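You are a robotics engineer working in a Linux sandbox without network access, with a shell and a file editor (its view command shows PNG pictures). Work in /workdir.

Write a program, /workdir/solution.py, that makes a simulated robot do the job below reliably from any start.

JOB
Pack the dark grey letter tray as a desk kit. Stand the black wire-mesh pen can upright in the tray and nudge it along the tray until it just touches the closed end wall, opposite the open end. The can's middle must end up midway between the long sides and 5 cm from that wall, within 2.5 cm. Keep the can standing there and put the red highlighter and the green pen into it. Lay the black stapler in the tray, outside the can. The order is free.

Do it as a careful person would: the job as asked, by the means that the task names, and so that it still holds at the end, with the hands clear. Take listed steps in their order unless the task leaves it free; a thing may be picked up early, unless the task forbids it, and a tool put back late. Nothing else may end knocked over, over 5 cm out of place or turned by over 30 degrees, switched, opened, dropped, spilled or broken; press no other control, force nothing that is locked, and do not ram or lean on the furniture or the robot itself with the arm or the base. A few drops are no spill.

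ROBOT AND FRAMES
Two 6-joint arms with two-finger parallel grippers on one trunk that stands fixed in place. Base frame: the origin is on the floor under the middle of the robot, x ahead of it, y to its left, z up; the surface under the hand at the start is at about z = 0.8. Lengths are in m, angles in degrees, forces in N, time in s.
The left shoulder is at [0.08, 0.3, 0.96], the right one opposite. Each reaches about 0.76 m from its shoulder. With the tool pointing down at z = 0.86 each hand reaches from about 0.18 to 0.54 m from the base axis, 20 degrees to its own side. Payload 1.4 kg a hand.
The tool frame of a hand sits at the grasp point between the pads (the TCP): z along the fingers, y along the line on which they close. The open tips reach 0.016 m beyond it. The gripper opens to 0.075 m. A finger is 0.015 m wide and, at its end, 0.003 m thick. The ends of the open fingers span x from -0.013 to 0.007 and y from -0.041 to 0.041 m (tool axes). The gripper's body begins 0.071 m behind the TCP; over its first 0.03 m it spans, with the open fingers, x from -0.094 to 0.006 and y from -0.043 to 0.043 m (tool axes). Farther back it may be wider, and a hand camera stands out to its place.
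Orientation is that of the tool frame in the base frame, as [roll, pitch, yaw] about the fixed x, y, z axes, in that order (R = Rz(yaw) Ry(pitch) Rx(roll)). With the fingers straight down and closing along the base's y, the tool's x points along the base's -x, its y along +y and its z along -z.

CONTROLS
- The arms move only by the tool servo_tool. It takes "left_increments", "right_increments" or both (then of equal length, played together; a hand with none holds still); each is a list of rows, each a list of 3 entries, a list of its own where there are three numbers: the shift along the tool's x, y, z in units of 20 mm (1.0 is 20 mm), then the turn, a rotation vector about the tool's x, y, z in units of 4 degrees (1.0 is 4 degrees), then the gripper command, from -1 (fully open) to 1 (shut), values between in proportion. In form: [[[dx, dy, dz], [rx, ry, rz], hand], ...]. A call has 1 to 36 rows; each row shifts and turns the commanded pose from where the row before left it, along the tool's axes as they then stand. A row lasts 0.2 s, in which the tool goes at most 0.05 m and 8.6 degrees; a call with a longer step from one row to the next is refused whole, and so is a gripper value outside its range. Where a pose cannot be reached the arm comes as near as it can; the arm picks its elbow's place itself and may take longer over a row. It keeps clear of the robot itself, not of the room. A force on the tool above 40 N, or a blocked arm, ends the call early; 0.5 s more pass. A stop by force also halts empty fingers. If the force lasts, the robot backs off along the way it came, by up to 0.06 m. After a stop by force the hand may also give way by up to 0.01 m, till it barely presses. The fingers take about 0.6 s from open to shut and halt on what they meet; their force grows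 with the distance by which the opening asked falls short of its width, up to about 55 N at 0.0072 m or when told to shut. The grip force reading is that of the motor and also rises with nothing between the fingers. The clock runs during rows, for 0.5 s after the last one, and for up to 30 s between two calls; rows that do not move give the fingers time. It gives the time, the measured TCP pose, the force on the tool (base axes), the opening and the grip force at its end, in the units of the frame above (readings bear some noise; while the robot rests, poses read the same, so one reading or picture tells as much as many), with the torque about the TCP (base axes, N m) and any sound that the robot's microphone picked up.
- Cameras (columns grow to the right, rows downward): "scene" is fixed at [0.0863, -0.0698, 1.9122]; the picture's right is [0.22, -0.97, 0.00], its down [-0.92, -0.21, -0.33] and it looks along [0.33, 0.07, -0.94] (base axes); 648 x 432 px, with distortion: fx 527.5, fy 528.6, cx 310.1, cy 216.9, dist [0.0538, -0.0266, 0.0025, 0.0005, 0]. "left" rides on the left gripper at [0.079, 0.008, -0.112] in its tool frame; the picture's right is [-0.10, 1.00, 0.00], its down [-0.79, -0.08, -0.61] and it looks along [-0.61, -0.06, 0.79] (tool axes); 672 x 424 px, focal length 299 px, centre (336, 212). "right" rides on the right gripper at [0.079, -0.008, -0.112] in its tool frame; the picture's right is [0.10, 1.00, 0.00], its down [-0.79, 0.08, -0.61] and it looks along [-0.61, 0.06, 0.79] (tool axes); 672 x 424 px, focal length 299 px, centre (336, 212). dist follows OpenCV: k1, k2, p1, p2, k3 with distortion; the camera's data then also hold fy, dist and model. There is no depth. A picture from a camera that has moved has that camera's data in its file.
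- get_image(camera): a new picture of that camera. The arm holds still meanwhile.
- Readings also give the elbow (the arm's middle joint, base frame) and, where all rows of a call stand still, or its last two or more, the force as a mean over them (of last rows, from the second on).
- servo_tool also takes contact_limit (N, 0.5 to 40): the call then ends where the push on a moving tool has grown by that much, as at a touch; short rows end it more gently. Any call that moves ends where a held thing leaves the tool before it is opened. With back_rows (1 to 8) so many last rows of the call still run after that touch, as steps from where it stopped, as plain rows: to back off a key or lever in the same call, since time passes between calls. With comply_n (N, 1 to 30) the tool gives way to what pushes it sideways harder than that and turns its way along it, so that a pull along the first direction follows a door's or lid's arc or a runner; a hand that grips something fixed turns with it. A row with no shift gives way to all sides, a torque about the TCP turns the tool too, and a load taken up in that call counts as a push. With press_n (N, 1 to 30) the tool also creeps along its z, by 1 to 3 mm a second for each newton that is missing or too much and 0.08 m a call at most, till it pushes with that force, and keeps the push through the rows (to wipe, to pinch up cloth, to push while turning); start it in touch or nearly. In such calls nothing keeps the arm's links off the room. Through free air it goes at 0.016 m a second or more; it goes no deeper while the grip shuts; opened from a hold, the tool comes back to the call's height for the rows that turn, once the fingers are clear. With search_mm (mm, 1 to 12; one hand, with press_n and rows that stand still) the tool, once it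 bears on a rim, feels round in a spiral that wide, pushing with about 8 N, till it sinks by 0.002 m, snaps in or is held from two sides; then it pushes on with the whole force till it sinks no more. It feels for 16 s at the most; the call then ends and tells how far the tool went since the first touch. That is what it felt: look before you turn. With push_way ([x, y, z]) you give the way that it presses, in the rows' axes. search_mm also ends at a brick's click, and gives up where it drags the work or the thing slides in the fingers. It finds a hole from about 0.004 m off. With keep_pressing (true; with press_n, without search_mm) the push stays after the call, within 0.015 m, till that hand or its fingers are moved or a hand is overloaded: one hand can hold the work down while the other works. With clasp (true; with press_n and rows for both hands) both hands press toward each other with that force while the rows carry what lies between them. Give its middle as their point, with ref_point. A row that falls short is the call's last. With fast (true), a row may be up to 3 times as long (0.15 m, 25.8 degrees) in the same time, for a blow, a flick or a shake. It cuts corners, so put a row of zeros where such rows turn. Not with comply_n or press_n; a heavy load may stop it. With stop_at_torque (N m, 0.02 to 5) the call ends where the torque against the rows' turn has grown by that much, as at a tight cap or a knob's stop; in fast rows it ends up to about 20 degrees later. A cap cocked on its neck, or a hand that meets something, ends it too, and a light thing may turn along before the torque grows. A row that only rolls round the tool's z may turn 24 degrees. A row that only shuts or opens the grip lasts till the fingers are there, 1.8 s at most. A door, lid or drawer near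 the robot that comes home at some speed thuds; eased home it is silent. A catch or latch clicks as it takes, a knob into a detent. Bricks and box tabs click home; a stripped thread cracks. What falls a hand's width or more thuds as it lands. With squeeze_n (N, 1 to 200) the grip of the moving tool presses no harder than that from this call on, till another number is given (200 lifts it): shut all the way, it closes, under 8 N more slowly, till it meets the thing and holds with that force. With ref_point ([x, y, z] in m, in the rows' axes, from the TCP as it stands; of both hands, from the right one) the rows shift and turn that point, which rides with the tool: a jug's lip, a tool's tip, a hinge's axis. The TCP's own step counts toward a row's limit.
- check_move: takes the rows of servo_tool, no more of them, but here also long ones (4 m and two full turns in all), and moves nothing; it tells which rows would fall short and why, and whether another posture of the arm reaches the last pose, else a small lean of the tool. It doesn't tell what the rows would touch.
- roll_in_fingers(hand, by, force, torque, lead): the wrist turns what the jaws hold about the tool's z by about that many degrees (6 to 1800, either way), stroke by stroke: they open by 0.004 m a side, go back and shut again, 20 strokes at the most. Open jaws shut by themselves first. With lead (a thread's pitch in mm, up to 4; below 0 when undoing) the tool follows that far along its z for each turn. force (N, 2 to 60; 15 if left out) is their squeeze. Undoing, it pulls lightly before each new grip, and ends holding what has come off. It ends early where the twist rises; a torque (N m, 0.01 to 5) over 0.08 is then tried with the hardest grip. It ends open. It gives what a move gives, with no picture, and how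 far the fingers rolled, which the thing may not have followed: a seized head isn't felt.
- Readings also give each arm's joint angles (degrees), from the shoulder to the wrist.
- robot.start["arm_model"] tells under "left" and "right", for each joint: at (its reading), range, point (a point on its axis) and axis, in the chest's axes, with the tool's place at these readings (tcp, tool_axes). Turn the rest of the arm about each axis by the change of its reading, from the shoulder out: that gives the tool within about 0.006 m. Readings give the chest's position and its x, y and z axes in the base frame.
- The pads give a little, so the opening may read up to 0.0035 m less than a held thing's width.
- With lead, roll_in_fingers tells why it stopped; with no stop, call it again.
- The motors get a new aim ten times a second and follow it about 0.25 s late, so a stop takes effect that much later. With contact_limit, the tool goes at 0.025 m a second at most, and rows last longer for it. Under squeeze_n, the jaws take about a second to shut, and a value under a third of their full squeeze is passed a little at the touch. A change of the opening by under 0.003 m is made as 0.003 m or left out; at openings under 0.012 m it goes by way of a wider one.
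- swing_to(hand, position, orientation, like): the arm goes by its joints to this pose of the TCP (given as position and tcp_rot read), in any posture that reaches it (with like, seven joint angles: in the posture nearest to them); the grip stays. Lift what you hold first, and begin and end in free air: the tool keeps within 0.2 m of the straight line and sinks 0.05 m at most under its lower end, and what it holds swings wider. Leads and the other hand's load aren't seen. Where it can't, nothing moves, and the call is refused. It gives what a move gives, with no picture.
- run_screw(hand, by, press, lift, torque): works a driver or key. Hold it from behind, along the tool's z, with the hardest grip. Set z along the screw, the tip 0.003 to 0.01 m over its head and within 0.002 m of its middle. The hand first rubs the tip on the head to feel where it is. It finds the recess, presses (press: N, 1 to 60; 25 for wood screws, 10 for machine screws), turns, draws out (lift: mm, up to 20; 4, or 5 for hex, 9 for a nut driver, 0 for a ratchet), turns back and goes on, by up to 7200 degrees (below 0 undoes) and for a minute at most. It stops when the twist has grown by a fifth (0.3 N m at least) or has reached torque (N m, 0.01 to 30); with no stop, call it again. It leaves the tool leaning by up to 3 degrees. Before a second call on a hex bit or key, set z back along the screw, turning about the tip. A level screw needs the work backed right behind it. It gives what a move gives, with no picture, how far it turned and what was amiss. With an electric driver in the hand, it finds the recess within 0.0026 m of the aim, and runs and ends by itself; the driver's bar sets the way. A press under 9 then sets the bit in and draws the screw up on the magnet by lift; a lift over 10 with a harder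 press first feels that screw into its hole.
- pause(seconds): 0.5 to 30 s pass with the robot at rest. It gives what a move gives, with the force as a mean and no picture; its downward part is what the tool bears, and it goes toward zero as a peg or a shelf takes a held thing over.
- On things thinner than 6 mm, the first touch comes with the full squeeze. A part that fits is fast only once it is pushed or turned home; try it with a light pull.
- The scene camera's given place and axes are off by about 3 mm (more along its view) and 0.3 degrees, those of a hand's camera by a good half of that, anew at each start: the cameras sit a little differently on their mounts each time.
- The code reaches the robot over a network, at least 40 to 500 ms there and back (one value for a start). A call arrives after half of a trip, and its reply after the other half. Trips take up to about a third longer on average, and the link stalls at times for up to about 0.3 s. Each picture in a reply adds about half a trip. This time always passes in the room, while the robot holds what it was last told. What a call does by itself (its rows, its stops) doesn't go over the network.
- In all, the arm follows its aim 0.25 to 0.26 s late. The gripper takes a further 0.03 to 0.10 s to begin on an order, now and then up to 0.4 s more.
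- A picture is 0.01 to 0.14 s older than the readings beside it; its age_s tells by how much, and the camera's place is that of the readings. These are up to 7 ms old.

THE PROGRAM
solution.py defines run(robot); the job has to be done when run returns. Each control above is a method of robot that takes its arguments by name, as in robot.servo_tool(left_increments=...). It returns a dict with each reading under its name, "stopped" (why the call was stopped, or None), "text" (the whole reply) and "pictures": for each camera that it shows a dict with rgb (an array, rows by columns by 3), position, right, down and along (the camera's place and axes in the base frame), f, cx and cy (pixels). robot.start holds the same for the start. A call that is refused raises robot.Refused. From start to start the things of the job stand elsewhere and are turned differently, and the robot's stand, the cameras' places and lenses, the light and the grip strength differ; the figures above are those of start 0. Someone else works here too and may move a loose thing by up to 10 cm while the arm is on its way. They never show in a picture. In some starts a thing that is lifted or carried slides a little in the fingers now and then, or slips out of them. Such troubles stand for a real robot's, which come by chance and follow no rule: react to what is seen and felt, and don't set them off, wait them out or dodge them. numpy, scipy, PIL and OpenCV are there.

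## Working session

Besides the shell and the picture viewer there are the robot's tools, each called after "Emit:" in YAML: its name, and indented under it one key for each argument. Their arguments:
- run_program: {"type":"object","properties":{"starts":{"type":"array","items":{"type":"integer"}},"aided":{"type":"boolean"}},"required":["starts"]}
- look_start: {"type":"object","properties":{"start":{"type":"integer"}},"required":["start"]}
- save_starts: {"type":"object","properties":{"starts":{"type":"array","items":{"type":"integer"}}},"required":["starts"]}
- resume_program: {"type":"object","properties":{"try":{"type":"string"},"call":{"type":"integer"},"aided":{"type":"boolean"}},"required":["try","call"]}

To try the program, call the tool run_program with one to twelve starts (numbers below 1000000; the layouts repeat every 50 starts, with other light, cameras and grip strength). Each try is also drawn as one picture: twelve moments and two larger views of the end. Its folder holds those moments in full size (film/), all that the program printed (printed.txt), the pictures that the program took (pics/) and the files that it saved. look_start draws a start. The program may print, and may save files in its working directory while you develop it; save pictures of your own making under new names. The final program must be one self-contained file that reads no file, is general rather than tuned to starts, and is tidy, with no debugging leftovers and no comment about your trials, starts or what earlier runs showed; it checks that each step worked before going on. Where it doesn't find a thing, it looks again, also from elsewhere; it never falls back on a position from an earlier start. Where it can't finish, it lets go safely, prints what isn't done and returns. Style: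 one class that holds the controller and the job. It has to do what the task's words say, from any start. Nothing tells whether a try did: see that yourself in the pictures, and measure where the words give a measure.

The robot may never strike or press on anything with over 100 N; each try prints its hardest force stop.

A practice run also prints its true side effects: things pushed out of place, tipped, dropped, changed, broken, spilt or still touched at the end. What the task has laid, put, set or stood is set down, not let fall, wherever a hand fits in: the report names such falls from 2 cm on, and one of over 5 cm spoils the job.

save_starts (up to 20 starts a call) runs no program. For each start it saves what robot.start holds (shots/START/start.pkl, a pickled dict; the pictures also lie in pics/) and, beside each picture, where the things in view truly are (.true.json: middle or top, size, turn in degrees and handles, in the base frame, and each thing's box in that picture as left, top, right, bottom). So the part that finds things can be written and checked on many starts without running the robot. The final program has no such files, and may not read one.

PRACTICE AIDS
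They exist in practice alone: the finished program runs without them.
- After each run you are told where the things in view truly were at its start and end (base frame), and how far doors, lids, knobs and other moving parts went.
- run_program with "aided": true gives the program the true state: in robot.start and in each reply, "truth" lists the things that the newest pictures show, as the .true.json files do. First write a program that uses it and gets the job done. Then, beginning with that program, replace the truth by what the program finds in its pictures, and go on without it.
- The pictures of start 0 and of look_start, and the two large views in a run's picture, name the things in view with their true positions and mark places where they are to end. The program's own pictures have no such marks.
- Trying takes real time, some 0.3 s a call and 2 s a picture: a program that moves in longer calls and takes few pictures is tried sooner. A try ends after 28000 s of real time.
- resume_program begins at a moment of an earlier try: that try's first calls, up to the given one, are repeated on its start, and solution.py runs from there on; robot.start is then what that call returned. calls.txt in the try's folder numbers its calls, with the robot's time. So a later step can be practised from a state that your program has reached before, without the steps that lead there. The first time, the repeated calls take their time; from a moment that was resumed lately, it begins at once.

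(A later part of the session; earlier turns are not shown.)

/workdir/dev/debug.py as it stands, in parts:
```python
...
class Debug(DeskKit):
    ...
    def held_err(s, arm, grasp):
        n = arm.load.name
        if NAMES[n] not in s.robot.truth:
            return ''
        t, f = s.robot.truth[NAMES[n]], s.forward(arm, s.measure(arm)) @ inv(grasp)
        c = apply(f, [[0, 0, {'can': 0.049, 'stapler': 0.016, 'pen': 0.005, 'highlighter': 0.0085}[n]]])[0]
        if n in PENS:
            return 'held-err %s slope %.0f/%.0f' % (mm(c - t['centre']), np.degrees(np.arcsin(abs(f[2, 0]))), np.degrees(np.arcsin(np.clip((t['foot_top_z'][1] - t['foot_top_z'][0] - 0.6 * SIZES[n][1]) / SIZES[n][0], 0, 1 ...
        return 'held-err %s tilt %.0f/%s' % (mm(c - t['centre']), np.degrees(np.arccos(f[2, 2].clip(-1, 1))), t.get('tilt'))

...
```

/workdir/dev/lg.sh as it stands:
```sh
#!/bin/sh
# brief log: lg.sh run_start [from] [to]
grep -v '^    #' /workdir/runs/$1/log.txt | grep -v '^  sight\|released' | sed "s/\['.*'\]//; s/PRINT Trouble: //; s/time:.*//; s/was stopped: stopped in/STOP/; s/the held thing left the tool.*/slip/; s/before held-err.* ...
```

View /workdir/v/m.png

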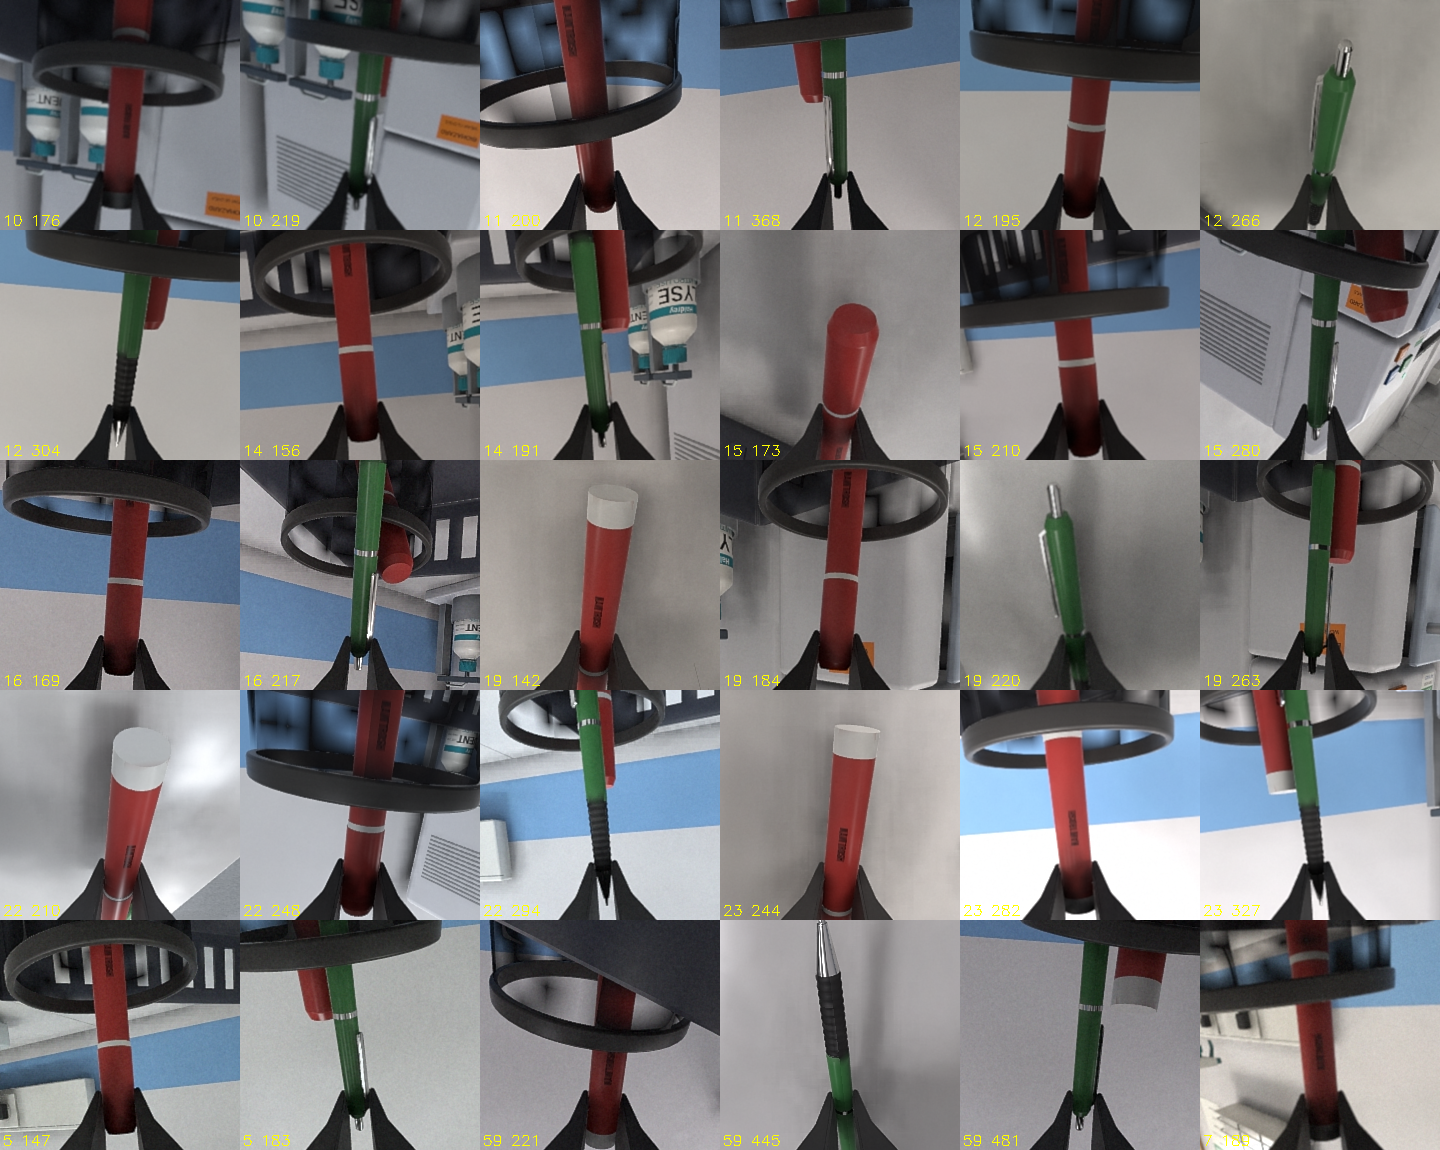

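```bash
cd /workdir && grep -H "^  load #.* can " runs/01[0123]_start*/log.txt | sed 's/runs\/0//; s/\/log.txt:  load//; s/held-err //g; s/_start/_/; s/change \[-*0 -*0 -*0\] \[ *-*0\. *-*0\. *-*0\.\] before\(.*\) after.*/=\1/' | grep -v " = " | cut -c1-150; echo; grep -H "^  load #.* can " runs/01[23]_start*/log.txt | sed 's/runs\/0//; s/\/log.txt:  load//; s/held-err //g; s/_start/_/; s/change \[-*0 -*0 -*0\] \[ *-*0\. *-*0\. *-*0\.\] before.*tilt\(.*\) after.*/=\1/' | grep " = " | awk '{printf "%s %s; ", $4,$6}'; echo; grep -h "not in the fingers" runs/01*/log.txt | sort | uniq -c;  grep -h "  release can" runs/01[23]*/log.txt | awk '{printf "%s/%s ", $9,$11}'
```

```text
10_0 #35 can 0.75/0.7 change [1 0 -4] [ 4. -2.  2.] before [8 0 -4] tilt 2/4 after [4 -3 1] tilt 5/4
10_0 #64 can 0.69/0.7 change [4 4 1] [-3. -1. -3.] before [-1 -11 1] tilt 5/5 after [-2 -3 -0] tilt 6/5
10_0 #70 can 0.74/0.7 change [-3 0 0] [-1. -1. -3.] before [-3 -5 5] tilt 6/5 after [-2 -5 6] tilt 6/5
10_17 #35 can 0.61/0.5 change [-7 -2 1] [ 4. -3.  1.] before [6 -2 -4] tilt 4/6 after [11 -3 1] tilt 7/6
10_17 #41 can 0.68/0.6 change [-6 -1 -2] [-3.  5.  1.] before [9 1 4] tilt 10/9 after [10 2 7] tilt 6/9
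10_17 #47 can 0.65/0.6 change [-1 -0 -0] [ 1. -1.  3.] before [10 1 10] tilt 3/8 after [9 -0 10] tilt 4/8
10_2 #51 can 0.60/0.5 change [-10 2 -1] [ 2. -1.  4.] before [4 -7 -4] tilt 3/4 after [7 -2 2] tilt 5/4
10_2 #80 can 0.76/0.6 change [-2 -1 -1] [-1. -3.  2.] before [1 -3 -3] tilt 2/3 after [5 -5 1] tilt 5/3
10_2 #86 can 0.81/0.6 change [1 -0 -1] [-1.  1. -2.] before [4 -5 0] tilt 14/11 after [1 -5 -0] tilt 13/11
10_20 #36 can 0.76/0.6 change [3 0 1] [ 1. -2.  3.] before [-1 2 2] tilt 5/5 after [0 2 -0] tilt 7/5
10_20 #42 can 0.74/0.6 change [1 -1 -2] [-0. -0. -1.] before [-1 -1 3] tilt 0/2 after [-3 -1 4] tilt 1/2
10_21 #35 can 0.52/0.5 change [-3 -1 7] [-4. -1. -1.] before [-1 -3 6] tilt 2/1 after [10 -3 5] tilt 1/1
10_21 #41 can 0.66/0.5 change [1 0 -2] [-7. -0. -4.] before [5 8 2] tilt 3/3 after [7 11 2] tilt 3/3
10_4 #45 can 0.72/0.6 change [5 0 6] [ 1. -2.  0.] before [-3 -4 6] tilt 5/5 after [-2 -4 -1] tilt 7/5
10_4 #51 can 0.81/0.6 change [-2 0 0] [ 1. -1.  4.] before [-4 -1 1] tilt 1/3 after [-4 -0 2] tilt 0/3
10_4 #75 can 0.60/0.5 change [-2 -1 -3] [ 2. -2. -1.] before [3 -4 -1] tilt 2/1 after [3 -6 1] tilt 1/1
10_4 #81 can 0.68/0.5 change [0 1 4] [-1. -4.  0.] before [-0 -8 2] tilt 5/8 after [5 -8 1] tilt 9/8
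10_4 #87 can 0.81/0.6 change [-2 1 1] [ 0. -5.  0.] before [-4 -2 3] tilt 4/7 after [2 -2 4] tilt 8/7
10_4 #112 can 0.65/0.5 change [-3 1 0] [-0. -1. -1.] before [4 -5 0] tilt 1/1 after [6 -6 1] tilt 1/1
10_4 #118 can 0.60/0.5 change [3 -1 -0] [-2. -1. -1.] before [4 -7 6] tilt 4/2 after [2 -7 4] tilt 5/2
10_6 #35 can 0.68/0.5 change [1 1 6] [11. -8.  5.] before [-12 9 6] tilt 0/8 after [7 6 4] tilt 7/8
10_6 #41 can 0.58/0.5 change [4 -2 -8] [ 0. -9. -1.] before [-3 -2 1] tilt 14/20 after [-4 -4 1] tilt 23/20
10_6 #66 can 0.57/0.5 change [-4 -3 1] [-9. -4. -8.] before [3 -0 1] tilt 4/4 after [-2 -3 3] tilt 8/4
10_6 #73 can 0.69/0.5 change [3 -2 -2] [1. 1. 0.] before [-1 -1 7] tilt 2/6 after [-5 -1 7] tilt 4/6
10_9 #35 can 0.69/0.6 change [3 0 2] [ 1. -1.  1.] before [12 2 -0] tilt 5/5 after [11 2 -3] tilt 6/5
10_9 #64 can 0.56/0.5 change [-5 -1 1] [-11. -16.  -7.] before [-4 12 4] tilt 2/7 after [-4 5 4] tilt 14/7
10_9 #89 can 0.59/0.5 change [-3 0 7] [ -2. -10.  -0.] before [-1 11 4] tilt 2/7 after [9 3 2] tilt 8/7
10_9 #130 can 0.43/0.5 change [-1 -1 3] [ -0. -10.   0.] before [0 11 5] tilt 2/5 after [7 4 2] tilt 9/5
11_18 #35 can 0.60/0.6 change [-14 1 -3] [-2. -7. -1.] before [-6 -9 -7] tilt 4/14 after [4 -3 6] tilt 11/14
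11_18 #41 can 0.59/0.6 change [-1 -1 1] [-1.  0. -1.] before [-0 1 -1] tilt 0/4 after [2 1 -1] tilt 1/4
11_18 #64 can 0.70/0.6 change [-8 -0 4] [-0. -9.  1.] before [-8 6 -4] tilt 1/8 after [1 -5 -0] tilt 8/8
11_18 #70 can 0.71/0.6 change [3 -2 -3] [ 0. -0.  1.] before [3 -4 4] tilt 19/18 after [-1 -4 3] tilt 19/18
11_2 #41 can 0.67/0.6 change [1 2 8] [-5. -2. -3.] before [-3 -11 7] tilt 4/5 after [6 -5 1] tilt 6/5
11_2 #47 can 0.70/0.6 change [-2 -1 2] [-2. -0. -1.] before [3 -1 2] tilt 1/2 after [6 2 2] tilt 1/2
11_2 #70 can 0.77/0.6 change [-5 0 3] [ 0. -2. -1.] before [3 -1 -4] tilt 1/1 after [9 -5 -3] tilt 1/1
11_2 #76 can 0.79/0.6 change [1 -0 0] [-2. -0.  0.] before [8 -6 -1] tilt 5/4 after [7 -5 -1] tilt 6/4
11_25 #36 can 0.62/0.6 change [-1 -1 6] [-1. -1. -3.] before [1 7 4] tilt 4/5 after [8 4 2] tilt 5/5
11_25 #42 can 0.69/0.6 change [3 -1 -2] [-3.  0. -4.] before [4 3 4] tilt 1/1 after [4 2 4] tilt 1/1
11_32 #35 can 0.62/0.5 change [-2 -2 3] [ 8. -4.  3.] before [-1 12 4] tilt 2/5 after [6 2 5] tilt 6/5
11_32 #41 can 0.62/0.5 change [2 -1 -4] [ 3. -1.  1.] before [3 1 3] tilt 1/1 after [0 0 3] tilt 1/1
11_4 #35 can 0.68/0.6 change [2 1 -4] [ 1. -2.  0.] before [3 -0 -2] tilt 3/3 after [-0 -0 1] tilt 5/3
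11_4 #41 can 0.84/0.6 change [-0 2 1] [ 2. -3.  1.] before [-7 1 1] tilt 1/2 after [-6 3 0] tilt 4/2
11_4 #96 can 0.44/0.5 change [-1 3 -2] [-2. -2. -1.] before [-1 -8 1] tilt 1/1 after [1 -6 3] tilt 3/1
11_4 #102 can 0.56/0.5 change [0 3 -0] [ 7. -2.  4.] before [3 -3 -2] tilt 3/2 after [1 2 -2] tilt 6/2
11_4 #108 can 0.65/0.5 change [2 -0 -7] [ 4. -3.  4.] before [3 5 1] tilt 2/2 after [-4 9 2] tilt 5/2
11_4 #114 can 0.57/0.5 change [-2 -1 4] [3. 1. 3.] before [-5 9 1] tilt 7/0 after [-3 9 0] tilt 6/0
11_6 #36 can 0.68/0.4 change [0 1 6] [-10.  -1.  -2.] before [-8 -3 8] tilt 2/4 after [4 0 5] tilt 3/4
11_6 #42 can 0.70/0.4 change [1 -1 1] [-4.  0. -2.] before [8 0 5] tilt 4/6 after [11 0 5] tilt 4/6
11_6 #244 can 0.67/0.6 change [0 1 -3] [ 5. -6.  4.] before [0 2 -0] tilt 2/6 after [-2 3 2] tilt 7/6
11_6 #250 can 0.75/0.6 change [-2 1 2] [1. 1. 3.] before [-6 3 0] tilt 19/17 after [-6 5 -0] tilt 18/17
11_9 #36 can 0.73/0.6 change [3 -0 5] [ 1. -1.  2.] before [11 3 2] tilt 5/4 after [11 3 -4] tilt 5/4
11_9 #42 can 0.83/0.6 change [1 1 1] [ 1. -4.  1.] before [5 -1 1] tilt 1/3 after [7 1 -0] tilt 4/3
11_9 #65 can 0.67/0.5 change [-1 -1 0] [11. -0.  6.] before [8 4 2] tilt 2/2 after [13 -2 2] tilt 2/2
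11_9 #71 can 0.52/0.5 change [3 0 0] [-2. -5.  0.] before [6 -2 5] tilt 6/10 after [7 -1 3] tilt 11/10
12_13 #36 can 0.32/0.5 change [-5 2 2] [ 1.  0. -1.] before [-1 1 2] tilt 4/8 after [3 -1 3] tilt 4/8
12_13 #42 can 0.39/0.5 change [6 -1 1] [-1. -6.  4.] before [3 -5 4] tilt 0/7 after [5 -5 2] tilt 7/7
12_13 #48 can 0.69/0.6 change [-4 1 5] [-3. -1. -3.] before [4 -6 3] tilt 3/3 after [8 -6 2] tilt 3/3
12_2 #40 can 0.22/0.5 change [-6 1 1] [-3. -0. -0.] before [5 -10 0] tilt 4/4 after [9 -6 3] tilt 5/4
12_2 #46 can 0.58/0.5 change [1 2 1] [ 1. -2. -0.] before [7 -1 3] tilt 1/2 after [6 0 2] tilt 1/2
12_2 #81 can 0.11/0.6 change [-2 -1 -1] [ 1. -3.  2.] before [2 -2 -1] tilt 1/2 after [6 -4 1] tilt 2/2
12_25 #37 can 0.21/0.6 change [-0 -2 6] [ 0. -2. -1.] before [-0 6 5] tilt 4/5 after [5 2 2] tilt 6/5
12_25 #43 can 0.26/0.6 change [0 2 2] [ 3. -4.  1.] before [0 4 5] tilt 0/3 after [1 6 5] tilt 4/3
12_28 #46 can 0.25/0.7 change [0 -0 -2] [-4. -1. -4.] before [4 -3 -2] tilt 1/3 after [-0 -1 1] tilt 2/3
12_32 #36 can 0.02/0.4 change [2 -3 3] [13. -5.  5.] before [0 18 8] tilt 4/8 after [7 6 5] tilt 8/8
12_32 #42 can 0.21/0.5 change [0 -1 4] [-10.  -4.  -3.] before [-0 -0 5] tilt 0/2 after [-0 -0 3] tilt 4/2
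12_32 #48 can 0.23/0.5 change [1 -1 -1] [ 3. -4.  0.] before [-5 1 3] tilt 0/2 after [-3 -2 2] tilt 4/2
12_32 #54 can 0.48/0.5 change [-2 2 4] [-5. -0. -5.] before [-5 -4 4] tilt 0/2 after [-4 -3 3] tilt 1/2
12_37 #37 can 0.28/0.7 change [2 2 -2] [-3. -1.  3.] before [3 1 -7] tilt 1/4 after [3 6 -3] tilt 3/4
12_37 #43 can 0.59/0.7 change [-3 -2 -1] [-3.  0. -9.] before [-3 2 4] tilt 1/2 after [-8 -0 6] tilt 2/2
12_4 #36 can 0.27/0.6 change [1 2 -4] [ 2. -3.  2.] before [1 -3 -2] tilt 3/3 after [-2 -2 1] tilt 6/3
12_4 #67 can 0.29/0.5 change [-2 4 -0] [ 2. -2.  2.] before [1 -6 -1] tilt 2/2 after [3 -4 1] tilt 0/2
12_4 #73 can 0.29/0.5 change [-4 -3 0] [-5.  0. -2.] before [-1 -1 3] tilt 6/7 after [4 -4 5] tilt 5/7
12_59 #36 can 0.16/0.6 change [3 1 5] [ 2.  1. -1.] before [2 -4 1] tilt 9/8 after [2 -4 -4] tilt 8/8
12_59 #68 can 0.13/0.5 change [-2 -2 2] [ -4. -11.  -1.] before [-5 3 2] tilt 2/5 after [-1 -3 3] tilt 9/5
12_6 #37 can -0.12/0.4 change [2 2 8] [-3. -1. -0.] before [-6 -3 8] tilt 1/2 after [3 0 3] tilt 2/2
12_68 #36 can 0.11/0.5 change [-4 -2 -2] [-1. -6. -0.] before [-5 2 -2] tilt 1/3 after [-1 -0 3] tilt 6/3
12_68 #42 can 0.46/0.5 change [-3 2 2] [ 1.  0. -1.] before [1 -9 -1] tilt 0/3 after [3 -7 -1] tilt 2/3
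12_68 #68 can 0.04/0.5 change [-6 -2 -1] [-2. -4. -1.] before [4 2 -3] tilt 2/0 after [6 -2 2] tilt 2/0
13_10 #59 can 0.31/0.5 change [-5 -3 5] [-5. -3. -0.] before [3 -0 -1] tilt 2/1 after [8 -2 1] tilt 3/1
13_10 #65 can 0.43/0.5 change [1 2 -7] [10. -1.  6.] before [5 1 1] tilt 7/6 after [6 2 3] tilt 8/6
13_11 #36 can 0.20/0.6 change [1 -2 -3] [-2. -1.  2.] before [-1 -6 -6] tilt 4/5 after [-3 -5 -2] tilt 6/5
13_11 #67 can 0.17/0.5 change [-1 2 -1] [ 0. -2. -1.] before [-2 -5 -0] tilt 2/2 after [-0 -5 2] tilt 1/2
13_11 #73 can 0.29/0.5 change [-6 -5 2] [-3. -3.  3.] before [-3 -10 2] tilt 9/16 after [5 -12 4] tilt 12/16
13_12 #36 can 0.09/0.5 change [-4 1 -0] [ 3. -3.  2.] before [-6 -9 -0] tilt 2/2 after [-4 -7 3] tilt 2/2
13_12 #42 can 0.50/0.5 change [2 2 -3] [ 3. -3.  3.] before [-1 -14 4] tilt 14/12 after [-6 -13 2] tilt 17/12
13_12 #48 can 0.58/0.5 change [-2 -0 1] [ 3. -1.  3.] before [-7 -8 3] tilt 15/10 after [-8 -8 4] tilt 16/10
13_14 #36 can 0.09/0.6 change [-4 1 -3] [ 5. -2.  3.] before [-5 6 -4] tilt 4/6 after [-6 7 1] tilt 6/6
13_14 #42 can 0.66/0.6 change [3 2 -2] [-0. -1. -1.] before [-11 3 6] tilt 1/2 after [-13 4 7] tilt 1/2
13_15 #36 can 0.06/0.5 change [-11 -0 1] [ -2. -11.  -4.] before [-13 -2 -2] tilt 4/8 after [-2 -4 6] tilt 15/8
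13_15 #42 can 0.20/0.5 change [5 -3 6] [-1. -2.  4.] before [-13 -10 2] tilt 30/33 after [-7 -8 -1] tilt 34/33
13_16 #36 can 0.27/0.5 change [-6 0 4] [ 3. -0.  3.] before [-2 -12 -1] tilt 2/1 after [2 -11 0] tilt 1/1
13_16 #42 can 0.56/0.5 change [-3 -2 -5] [-7.  3. -2.] before [11 -10 1] tilt 3/3 after [11 -10 4] tilt 4/3
13_16 #48 can 0.50/0.5 change [-1 1 1] [ 3. -0.  3.] before [3 -5 6] tilt 0/5 after [2 -6 6] tilt 0/5
13_19 #36 can 0.27/0.5 change [-4 -0 0] [ 1. -3.  1.] before [-1 3 -3] tilt 1/2 after [3 4 -1] tilt 1/2
13_19 #42 can 0.51/0.6 change [1 0 3] [ 0. -0. -2.] before [-0 7 5] tilt 15/14 after [1 8 4] tilt 16/14
13_22 #37 can -0.08/0.5 change [2 -3 8] [-8. -4. -6.] before [1 8 6] tilt 8/8 after [2 3 -1] tilt 11/8
13_22 #43 can 0.58/0.5 change [-2 -0 3] [-2. -0. -2.] before [8 6 12] tilt 1/5 after [10 6 11] tilt 0/5
13_22 #68 can 0.11/0.5 change [-8 2 3] [ 3. -4.  1.] before [1 -2 -2] tilt 2/2 after [8 -5 2] tilt 2/2
13_22 #74 can 0.45/0.5 change [4 2 -6] [-0. -1. -1.] before [5 -1 4] tilt 7/7 after [-1 -1 5] tilt 8/7
13_23 #36 can 0.01/0.5 change [-5 -1 0] [ 1. -1.  1.] before [-1 5 -1] tilt 5/6 after [1 1 3] tilt 6/6
13_23 #42 can 0.49/0.5 change [4 -2 -1] [ 1. -2.  3.] before [-1 2 4] tilt 0/1 after [-2 1 3] tilt 2/1
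13_5 #36 can -0.01/0.5 change [-7 0 2] [  1. -12.  -0.] before [-7 -4 -2] tilt 1/11 after [6 -1 3] tilt 13/11
13_59 #36 can 0.07/0.6 change [-10 -1 -4] [ 2. -2.  1.] before [7 -4 -18] tilt 8/11 after [11 -5 -6] tilt 10/11
13_59 #42 can 0.51/0.6 change [6 2 -6] [-2. -0. -2.] before [16 0 4] tilt 1/2 after [9 -3 5] tilt 1/2
13_59 #73 can 0.08/0.5 change [-2 -1 -1] [-1. -9. -1.] before [-3 3 1] tilt 1/4 after [-1 -1 3] tilt 8/4
13_59 #79 can 0.44/0.5 change [-1 -2 2] [-0.  1. -0.] before [-2 -8 4] tilt 15/11 after [-2 -10 4] tilt 14/11
13_7 #36 can 0.19/0.5 change [-2 -1 6] [-4. -1. -2.] before [-8 -3 5] tilt 4/5 after [-0 -10 4] tilt 6/5
13_7 #42 can 0.45/0.5 change [-3 1 2] [-1.  0. -0.] before [2 -11 4] tilt 0/1 after [5 -12 5] tilt 1/1

0.61/0.6 5/2; 0.67/0.7 0/1; 0.77/0.7 1/1; 0.69/0.6 1/3; 0.51/0.6 3/6; 0.63/0.6 0/2; 0.69/0.5 15/12; 0.53/0.4 3/4; 0.55/0.5 6/4; 0.63/0.5 6/3; 0.71/0.6 0/1; 0.59/0.6 10/15; 0.31/0.5 17/16; 0.65/0.5 17/16; 0.63/0.6 1/4; 
2/0.803 2/0.8 2/0.804 5/0.802 0/0.804 1/0.804 2/0.804 1/0.8 6/0.803 0/0.8 9/0.804 2/0.803 1/0.8 3/0.803 3/0.803 1/0.8 6/0.802 8/0.802 1/0.804 15/0.801 8/0.802 1/0.804 1/0.8 5/0.803 2/0.803 11/0.803 1/0.8 10/0.803 2/0.804 
```

```bash
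cd /workdir && dev/lg.sh 013_start11 1 200 | cut -c1-170 | sed -n '14,60p'
```

```text
  release can [702 129 857] yaw -89.0 tilt 6 foot 0.802
  MOVED #86 pen pot [702 129 857] by [1 0 -4] yaw -89.0 -82.0 tilt 0
SURVEY #93 tra 0.62/1.0[-3 -6]+0 | can^ 0.78/1.0[7 -8] | sta 0.92/1.0[-2 -6]-0 | hig 0.69/1.0[-0 -4]-0 | pen 0.75/1.0[-2 -6]-0  can in tray [64 -2 -0] true [52 -0 4]
NUDGE from [64 -2 -0] l 1.0 w38 a0
  push [-15.  46.  77.   2.   1. -16.] [658 127 895]
  MOVED #106 pen pot [703 129 853] by [10 -2 0] yaw -82.0 -81.0 tilt 0
  MOVED #107 pen pot [713 127 853] by [40 3 0] yaw -81.0 -80.0 tilt 0
  MOVED #108 pen pot [753 130 853] by [23 -1 0] yaw -80.0 -80.0 tilt 0
  pushed_to 2.6
SURVEY #116 tra 0.63/1.0[-3 -6]+0 | can^ 0.68/1.0[0 -8] | sta 0.92/1.0[-2 -6]-0 | hig 0.70/1.0[-0 -4]-0 | pen 0.75/1.0[-2 -6]-0  can in tray [128 1 4] true [125 4 4]
PLAN stapler left 0.5 stand None
  STOP #130 withdraw<pick 
the left arm STOP row 7 (left hand): slip
SURVEY #140 tra 0.63/1.0[-2 -6]+0 | can^ 0.55/1.0[-2 -9] | sta 0.93/1.0[-2 -7]+1 | hig 0.70/1.0[-0 -4]-0 | pen 0.75/1.0[-2 -6]-0  can in tray [125 1 4] true [125 4 4]
PLAN stapler left 0.5 stand None
  load #155 stapler 0.54/0.3 change [-0 0 0] [0. 0. 0.]   [-2 -2 -3] tilt 1/0
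  load #161 stapler 0.48/0.4 change [-0 0 0] [0. 0. 0.]   [5 -9 0] tilt 6/9
  release stapler [586 164 824] yaw 180.0 tilt 3 foot 0.804
  MOVED #168 stapler [586 164 824] by [1 0 -4] yaw 180.0 180.0 tilt 0
SURVEY #175 tra 0.64/1.0[-3 -6]+0 | can^ 0.62/1.0[-0 -7] | sta^ 0.71/0.3[15 -6]+177 | hig 0.70/1.0[-0 -4]-0 | pen 0.75/1.0[-2 -6]-0  can in tray [128 2 4] true [125 4 4]
PLAN highlighter left 4.4 stand None
  MOVED #188 highlighter [347 -183 808] by [1 -2 1] yaw 38.0 37.0 tilt 0
  load #190 highlighter 0.43/0.6 change [0 0 0] [0. 0. 0.]   [-1 -2 7] slope 0/4
  load #196 highlighter 0.28/0.6 change [0 0 0] [0. 0. 0.]   [0 -9 15] slope 89/68
  release highlighter [788 128 869] yaw -89.0 tilt 90 foot 0.808
SURVEY #217 tra 0.65/1.0[-3 -6]+0 | can^ 0.65/1.0[3 -7] | sta^ - | sta^ 0.85/1.0[-1 -5]-0 | hig - | hig^ in can | pen 0.75/1.0[-2 -6]-0  can in tray [127 1 4] true [125 4
PLAN pen left 1.8 stand None
  MOVED #230 pen [404 -15 805] by [-6 -1 0] yaw 102.0 101.0 tilt 3
  STOP #231 withdraw<pick 
the left arm STOP row 7 (left hand): slip
SURVEY #244 tra 0.64/1.0[-3 -7]+0 | can^ 0.68/1.0[-1 -8] | sta^ - | sta^ 0.84/1.0[-1 -7]+0 | hig - | hig^ in can | pen 0.68/1.0[-0 -6]+1  can in tray [127 2 4] true [125 
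PLAN pen left 1.5 stand None
  MOVED #257 pen [398 -22 806] by [-4 0 0] yaw 100.0 95.0 tilt 91
  load #259 pen 0.16/0.5 change [0 0 -0] [0. 0. 0.]   [-4 -4 9] slope 2/4
  STOP #261 travel<show<approach<put 
the left arm STOP row 4 (left hand): slip
SURVEY #269 tra 0.64/1.0[-3 -6]+0 | can^ 0.61/1.0[-0 -8] | sta^ 0.81/0.3[2 -7]+1 | hig - | hig^ in can | pen 0.75/1.0[-0 -5]+1  can in tray [128 1 4] true [125 4 4]
PLAN pen left 1.5 stand None
  MOVED #282 pen [397 -21 806] by [-12 35 0] yaw 99.0 95.0 tilt 90
the fingers missed the pen
SURVEY #294 tra 0.64/1.0[-3 -6]+0 | can^ 0.57/1.0[0 -8] | sta^ - | sta^ 0.80/1.0[-1 -7]-0 | hig - | hig^ in can | pen 0.76/1.0[0 -6]+1  can in tray [126 0 4] true [125 4 
PLAN pen left 0.4 stand None
the fingers met something on the way to the pen
SURVEY #314 tra 0.64/1.0[-3 -6]+0 | can^ 0.63/1.0[-2 -8] | sta^ 0.70/0.3[44 -9]-11 | hig - | hig^ in can | pen 0.76/1.0[0 -6]+1  can in tray [127 2 4] true [125 4 4]
PLAN pen left 0.4 stand None
the fingers met something on the way to the pen
SURVEY #337 tra 0.65/1.0[-3 -6]+0 | can^ 0.71/1.0[0 -8] | sta^ - | sta^ 0.78/0.9[2 -5]-1 | hig - | hig^ in can | pen 0.76/1.0[0 -6]+1  can in tray [129 1 4] true [125 4 4
```

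```bash
cd /workdir && awk '/#27[0-9] /,/#353 /' runs/013_start11/log.txt | grep -v "check<find\|park\|SURVEY" | cut -c1-200 | sed 's/<approach<pick//; s/<pick//'
```

```text
    #270 t622 l jaws n2 at [210 510 1038] e[-0 0 0] a0.0 F[1 0 0] w0.0360  
    #272 t632 l travel<show n36 at [403 -21 895] e[1 5 0] a0.7 F[7 -6 3] w0.0360  
  sight #273 l show [-42  59  39  80  -6  28] off [-1.8 -4.5  4.7 -3.8  3.2  2.1] jump [4 2 -0] *pen 0.65/1.0[-1 -6]+1
    #274 t634 l travel n4 at [402 -74 884] e[0 -2 -3] a0.3 F[3 -3 1] w0.0360  
    #276 t635 l descend n4 at [405 -76 863] e[1 -1 4] a0.4 F[-2 1 1] w0.0360  
  sight #277 l descend [-46  64  37  71 -10  30] off [-1.9 -4.5  4.7 -3.7  3.1  2.3] jump [-1 0 -0] *pen 0.65/0.6[-1 -6]+1
    #278 t638 l descend n5 at [402 -72 836] e[-3 4 -4] a0.8 F[-5 5 -0] w0.0360  
  sight #279 l descend [-46  65  41  68  -9  29] off [-1.9 -4.3  4.8 -3.9  3.   2.3] jump [-0 -0 -1] *pen 0.69/0.8[-1 -6]+1
    #280 t639 l descend n3 at [407 -78 831] e[2 -2 5] a0.6 F[5 -6 2] w0.0361  
    #281 t641 l descend n6 at [406 -77 830] e[1 -1 19] a1.4 F[-4 4 8] w0.0360  
  MOVED #282 pen [397 -21 806] by [-12 35 0] yaw 99.0 95.0 tilt 90
    #282 t644 l jaws n2 at [400 -78 830] e[-5 -3 19] a1.2 F[1 -3 9] w0.0000  
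    #283 t645 l jaws n2 at [412 -78 830] e[7 -3 19] a2.3 F[-3 3 6] w0.0360  
PRINT Trouble: the fingers missed the pen
PLAN pen left 0.4 stand None
    #295 t691 l jaws n2 at [211 510 1038] e[-0 0 -0] a0.0 F[1 0 1] w0.0360  
    #298 t701 l travel<show n39 at [390 -6 887] e[3 2 1] a0.4 F[-7 7 -1] w0.0360  
  sight #299 l show [-44  57  46  79  -3  38] off [-2.  -4.9  4.8 -4.3  3.2  2.3] jump [6 -2 -1] *pen 0.64/1.0[-1 -5]-0
    #300 t703 l travel n3 at [382 -35 885] e[-1 3 -1] a0.8 F[-0 1 -2] w0.0360  
    #302 t705 l descend n4 at [385 -42 858] e[-2 -0 -0] a0.4 F[-10 11 -1] w0.0360  
  sight #303 l descend [-48  64  39  80  -3  33] off [-2.  -4.7  5.  -4.2  3.1  2.4] jump [-1 1 -2] *pen 0.61/0.7[-0 -6]+0
    #304 t707 l descend n4 at [390 -44 841] e[1 0 2] a0.4 F[1 -2 1] w0.0360  
  sight #305 l descend [-47  68  35  80  -3  33] off [-2.1 -4.6  5.1 -4.1  3.   2.4] jump [-1 0 -1] *pen 0.64/0.7[0 -6]+1
    #306 t709 l descend n4 at [390 -45 832] e[0 -1 6] a0.5 F[-2 2 2] w0.0360  
    #307 t711 l descend n6 at [390 -44 830] e[-0 0 20] a0.9 F[6 -6 12] w0.0360  
PRINT Trouble: the fingers met something on the way to the pen
PLAN pen left 0.4 stand None
    #315 t742 l jaws n2 at [210 509 1036] e[0 0 0] a0.0 F[1 1 0] w0.0360  
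    #317 t751 l travel<show n35 at [382 -0 891] e[2 2 1] a0.3 F[4 -3 1] w0.0360  
  sight #318 l show [-44  55  48  79  -2  31] off [-2.3 -5.   4.7 -4.2  3.3  2.1] jump [4 -3 0] tra 0.44/0.1[-4 -6]+0 *pen 0.59/1.0[-0 -6]-0
    #319 t753 l travel n3 at [382 -39 885] e[-1 -0 -1] a0.2 F[-7 8 -2] w0.0360  
    #321 t755 l descend n4 at [386 -41 858] e[-1 1 -0] a0.3 F[-8 8 0] w0.0360  
  sight #322 l descend [-47  64  39  80  -3  34] off [-2.3 -4.7  4.8 -4.1  3.3  2.3] jump [-1 1 -2] *pen 0.61/0.7[-0 -7]+0
    #323 t757 l descend n4 at [390 -44 840] e[1 1 1] a0.5 F[-0 0 0] w0.0360  
  sight #324 l descend [-47  69  33  81  -3  33] off [-2.3 -4.6  4.9 -4.1  3.2  2.4] jump [-0 1 -2] *pen 0.66/0.7[-0 -7]+1
    #325 t759 l descend n4 at [392 -47 832] e[2 -2 6] a1.2 F[-4 3 5] w0.0360  
    #326 t761 l descend n6 at [392 -47 831] e[1 -2 21] a1.4 F[4 -6 11] w0.0360  
PRINT Trouble: the fingers met something on the way to the pen
PLAN pen left 0.5 stand None
    #338 t811 l jaws n2 at [212 512 1039] e[-0 -0 -0] a0.1 F[2 2 1] w0.0360  
    #340 t820 l travel<show n36 at [390 4 892] e[-0 4 1] a0.5 F[-8 9 -2] w0.0360  
  sight #341 l show [-45  55  48  81   0  39] off [-2.1 -4.2  4.3 -4.6  2.9  2.1] jump [2 -0 -1] tra 0.53/0.1[-3 -6]+0 *pen 0.63/1.0[-0 -6]-0
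    #342 t822 l travel n3 at [384 -40 885] e[1 -2 -1] a0.6 F[-9 10 -2] w0.0360  
    #344 t824 l descend n4 at [386 -40 860] e[-1 2 2] a0.5 F[-5 6 -0] w0.0360  
  sight #345 l descend [-47  64  39  80  -3  33] off [-2.2 -4.1  4.4 -4.4  2.9  2.2] jump [-2 0 -1] *pen 0.58/0.8[0 -6]+0
    #346 t826 l descend n5 at [390 -44 838] e[1 0 -1] a0.3 F[-10 11 -1] w0.0360  
  sight #347 l descend [-47  68  34  81  -3  33] off [-2.1 -4.   4.4 -4.3  2.9  2.3] jump [-0 1 -1] *pen 0.65/0.7[0 -6]+1
    #348 t828 l descend n3 at [393 -47 829] e[3 -2 4] a1.1 F[-5 4 4] w0.0360  
    #349 t830 l descend n5 at [391 -47 828] e[1 -2 18] a1.8 F[4 -5 10] w0.0358  
  MOVED #350 pen [385 14 806] by [-2 1 0] yaw 95.0 89.0 tilt 90
    #350 t832 l jaws n2 at [384 -47 828] e[-6 -2 18] a0.8 F[-4 3 7] w0.0085  
    #351 t834 l withdraw n7 at [381 -39 875] e[-3 -0 -5] a0.5 F[0 0 -2] w0.0085 held-err [-7 -8 9] slope 4/6 
  load #352 pen 0.13/0.5 change [0 0 0] [0. 0. 0.] before held-err [-7 -8 9] slope 4/6 after held-err [-7 -8 9] slope 4/6
    #354 t840 l travel<show<approach<put n22 at [591 134 1050] e[4 -2 -2] a0.6 F[-5 3 -3] w0.0088 held-err [8 -12 12] slope 29/30 
  sight #355 l show<approach<put [-29  51  37  54  46  14] off [-2.7 -4.1  4.8 -3.1  2.6  2.1] jump [-5 -3 -4] tra 0.86/0.3[-3 -6]+0 *can 0.68/1.0[1 -8] sta 0.73/0.2[4 -5]-1
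    #356 t848 l travel<approach<put n31 at [756 123 1051] e[1 -1 1] a0.6 F[-14 4 -1] w0.0088 held-err [-2 -20 22] slope 90/75 
  load #358 pen 0.18/0.5 change [-6 -1 5] [ 0. -8.  4.] before held-err [-2 -20 22] slope 90/75 after held-err [8 -14 31] slope 81/75
    #360 t853 l travel<show<approach<put n16 at [630 180 1013] e[-2 1 -5] a0.4 F[2 -1 1] w0.0088 held-err [15 -16 12] slope 45/46 
  sight #361 l show<approach<put [-18  46  48  40  27   8] off [-2.5 -4.5  5.1 -3.1  2.9  2.1] jump [-1 3 2] tra 0.76/0.2[-3 -6]+0 *can 0.56/1.0[1 -8] sta 0.73/0.2[5 -5]-1
    #362 t859 l travel<approach<put n24 at [750 110 1050] e[1 -3 6] a0.6 F[-14 5 -1] w0.0088 held-err [5 -12 36] slope 86/75 
  load #364 pen 0.43/0.6 change [0 0 0] [0. 0. 0.] before held-err [5 -12 38] slope 86/73 after held-err [5 -12 38] slope 86/73
    #365 t862 l descend<put n7 at [749 116 980] e[-2 1 -17] a1.6 F[4 -2 0] w0.0088 held-err [10 -10 31] slope 86/75 
  sight #366 l descend<put [-20  68  40  -6  34  -8] off [-2.5 -4.5  5.1 -3.1  2.9  2.1] jump [0 0 0] 
    #367 t864 l descend<put n4 at [752 116 981] e[0 -0 13] a0.6 F[-1 0 1] w0.0088 held-err [10 -10 31] slope 87/73 
  sight #368 l descend<put [-20  68  40  -8  34  -8] off [-2.5 -4.5  5.1 -3.1  2.9  2.1] jump [0 0 0] 
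    #369 t866 l descend<put n7 at [754 119 955] e[2 1 10] a1.9 F[-2 -0 3] w0.0088 held-err [12 -10 29] slope 87/73 
    #370 t868 l descend<put n7 at [756 117 953] e[4 -1 28] a4.5 F[6 -2 3] w0.0085 held-err [15 -13 28] slope 86/75 
  release pen [760 136 879] yaw 141.0 tilt 93 foot 0.807
  MOVED #371 highlighter [789 129 869] by [9 -1 0] yaw -13.0 -8.0 tilt 81
  MOVED #371 pen [760 136 879] by [17 -14 -12] yaw 141.0 143.0 tilt 121
    #371 t869 l jaws<release<release<put n2 at [752 119 921] e[0 1 -4] a0.1 F[2 -1 1] w0.0295  
    #372 t872 l withdraw<release<release<put n11 at [749 111 1036] e[1 -2 -4] a0.8 F[15 -5 -0] w0.0295  
  released pen [777 122 867] yaw 143.0 tilt 121 foot 0.804
PRINT The desk kit is packed.
```

```bash
cd /workdir && grep -n "" runs/013_start23/log.txt | awk '/PLAN highlighter/{c++} c==1 || c==5' | grep -v "check<find\|park\|SURVEY" | cut -c1-200 | sed 's/<approach<pick//; s/<pick//' | head -40
```

```text
115:PLAN highlighter right 3.1 stand [306 -31 800]
116:    #119 t286 r jaws n2 at [204 -508 1037] e[-2 2 -1] a0.3 F[0 0 -1] w0.0420  
117:    #122 t296 r travel<show n39 at [239 -184 884] e[-1 1 -1] a0.4 F[-0 -2 1] w0.0420  
118:  sight #123 r show [ 44   4 125  58  -3 -54] off [ 0.8 -2.5  2.6 -2.4  0.2  2.9] jump [-2 1 -2] tra 0.79/0.2[-8 -2]-0 sta 0.98/0.3[-7 -4]-1 *hig 0.77/1.0[-3 -0]+0
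119:    #124 t298 r travel n3 at [242 -154 886] e[1 -1 -0] a0.6 F[-2 -2 -1] w0.0420  
120:    #126 t300 r descend n4 at [241 -153 858] e[0 -0 -0] a0.3 F[-1 -2 1] w0.0420  
121:  sight #127 r descend [ 47   6 127  49   0 -57] off [ 0.8 -2.5  2.7 -2.5 -0.   2.9] jump [0 -1 -0] tra 0.70/0.2[-8 -2]-0 sta 1.00/0.2[-7 -4]-1 *hig 0.81/0.8[-3 -0]+0
122:    #128 t303 r descend n4 at [240 -152 841] e[-1 1 1] a0.3 F[0 -1 2] w0.0420  
123:  sight #129 r descend [ 47   9 129  44   0 -56] off [ 0.8 -2.4  2.8 -2.5 -0.1  2.9] jump [-0 -1 -1] tra 0.75/0.1[-8 -2]-0 *hig 0.80/0.8[-3 0]+0
124:    #130 t305 r descend n4 at [240 -154 824] e[-1 -1 -1] a0.3 F[1 0 2] w0.0420  
125:    #131 t306 r descend n4 at [241 -154 816] e[-0 -1 6] a0.3 F[-2 -0 8] w0.0419  
126:    #132 t312 r jaws n2 at [243 -153 816] e[2 -1 6] a1.0 F[-2 0 8] w0.0322  
127:    #133 t313 r jaws n2 at [239 -154 817] e[-2 -1 7] a0.5 F[-2 0 10] w0.0421  
128:PRINT Trouble: the fingers missed the highlighter
198:PLAN highlighter right 3.1 stand [336 13 800]
199:    #219 t561 r jaws n2 at [205 -513 1041] e[-0 -0 0] a0.1 F[0 -0 -0] w0.0415  
200:    #222 t571 r travel<show n39 at [244 -194 885] e[-4 1 -1] a0.5 F[-1 -0 2] w0.0415  
201:  sight #223 r show [ 39  -2 128  57   1 -64] off [ 1.  -3.1  3.1 -2.7 -0.1  3. ] jump [0 -0 2] tra 0.51/0.3[-6 -1]-0 sta 0.80/0.5[-4 -5]+0 *hig 0.76/1.0[-3 0]+0
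202:    #224 t573 r travel n2 at [250 -196 886] e[1 -1 -0] a0.3 F[-4 -1 -1] w0.0415  
203:    #226 t575 r descend n4 at [248 -195 858] e[-1 -0 -0] a0.2 F[1 0 1] w0.0415  
204:  sight #227 r descend [ 39   2 132  49   0 -65] off [ 0.9 -3.2  3.  -2.3 -0.2  2.8] jump [-0 -1 1] tra 0.79/0.2[-6 -1]-0 sta 1.00/0.2[-4 -5]-0 *hig 0.76/1.0[-3 1]+0
205:    #228 t577 r descend n4 at [248 -194 839] e[-0 0 -0] a0.2 F[0 -0 2] w0.0415  
206:  sight #229 r descend [ 39   5 134  43   0 -65] off [ 0.8 -3.3  3.  -2.1 -0.3  2.7] jump [-0 -1 0] tra 0.77/0.2[-6 -1]-0 sta 1.00/0.2[-4 -5]-0 *hig 0.76/1.0[-3 1]+0
207:    #230 t580 r descend n4 at [249 -194 825] e[-0 -0 0] a0.3 F[0 -0 2] w0.0415  
208:    #231 t581 r descend n5 at [249 -194 818] e[0 -0 8] a0.1 F[1 0 9] w0.0415  
209:  MOVED #232 highlighter [252 -195 808] by [-2 0 1] yaw 101.0 101.0 tilt 0
210:    #232 t584 r jaws n2 at [248 -194 818] e[-1 -1 8] a0.5 F[-1 -0 12] w0.0152  
211:    #233 t586 r withdraw n7 at [248 -194 881] e[-1 -1 1] a0.1 F[-0 0 -2] w0.0152 held-err [-3 -0 0] slope 0/4 
212:  load #234 highlighter 0.72/0.5 change [0 0 0] [0. 0. 0.] before held-err [-3 -0 0] slope 0/4 after held-err [-3 -0 0] slope 0/4
213:    #236 t592 r travel<show<approach<put n19 at [331 58 993] e[-1 -2 -3] a0.5 F[-6 -9 -5] w0.0151 held-err [0 -0 15] slope 17/20 
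214:  sight #237 r show<approach<put [53 40 50 76 -1 -8] off [ 1.4 -2.7  4.3 -3.  -1.   3.1] jump [-3 2 -10] *tra 0.60/0.6[-4 -2]+0 can 0.59/1.0[-4 -3] sta 0.73/1.0[-2 -2]+0 pen 0.65/0.9[-5 1]-0
215:    #238 t595 r travel<approach<put n8 at [339 12 884] e[1 1 -2] a0.6 F[2 2 2] w0.0151 held-err [-3 2 5] slope 0/4 
216:  load #240 highlighter 0.77/0.5 change [0 0 0] [0. 0. 0.] before held-err [-3 2 6] slope 0/4 after held-err [-3 2 6] slope 0/4
217:    #241 t597 r descend<put n4 at [338 10 858] e[-0 -1 0] a0.3 F[-1 -1 0] w0.0151 held-err [-3 2 6] slope 0/4 
218:  sight #242 r descend<put [ 48  49  63  69   1 -15] off [ 1.2 -2.8  4.7 -3.1 -0.8  3.2] jump [-0 -2 -1] *tra 0.64/0.1[-3 -2]+0 can 0.92/0.2[-4 -3] sta 0.80/0.4[-2 -2]+0 pen 0.67/1.0[-5 1]-0
219:    #243 t600 r descend<put n4 at [339 13 841] e[-0 1 2] a0.6 F[1 2 2] w0.0151 held-err [-5 3 4] slope 0/5 
220:  sight #244 r descend<put [ 48  51  64  66   1 -16] off [ 1.  -2.8  4.9 -3.2 -0.9  3.2] jump [1 -2 -1] *tra 0.64/0.1[-3 -1]+0 can 0.92/0.2[-4 -3] sta 0.74/0.4[-3 -1]+0 pen 0.68/1.0[-5 1]+0
221:    #245 t602 r descend<put n4 at [340 12 825] e[0 0 0] a0.3 F[1 0 1] w0.0151 held-err [-4 1 4] slope 0/5 
222:    #246 t604 r descend<put n5 at [339 12 820] e[-0 0 10] a0.2 F[2 2 6] w0.0151 held-err [-4 2 3] slope 0/3 
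223:  release highlighter [343 10 809] yaw 62.0 tilt 1 foot 0.8
```

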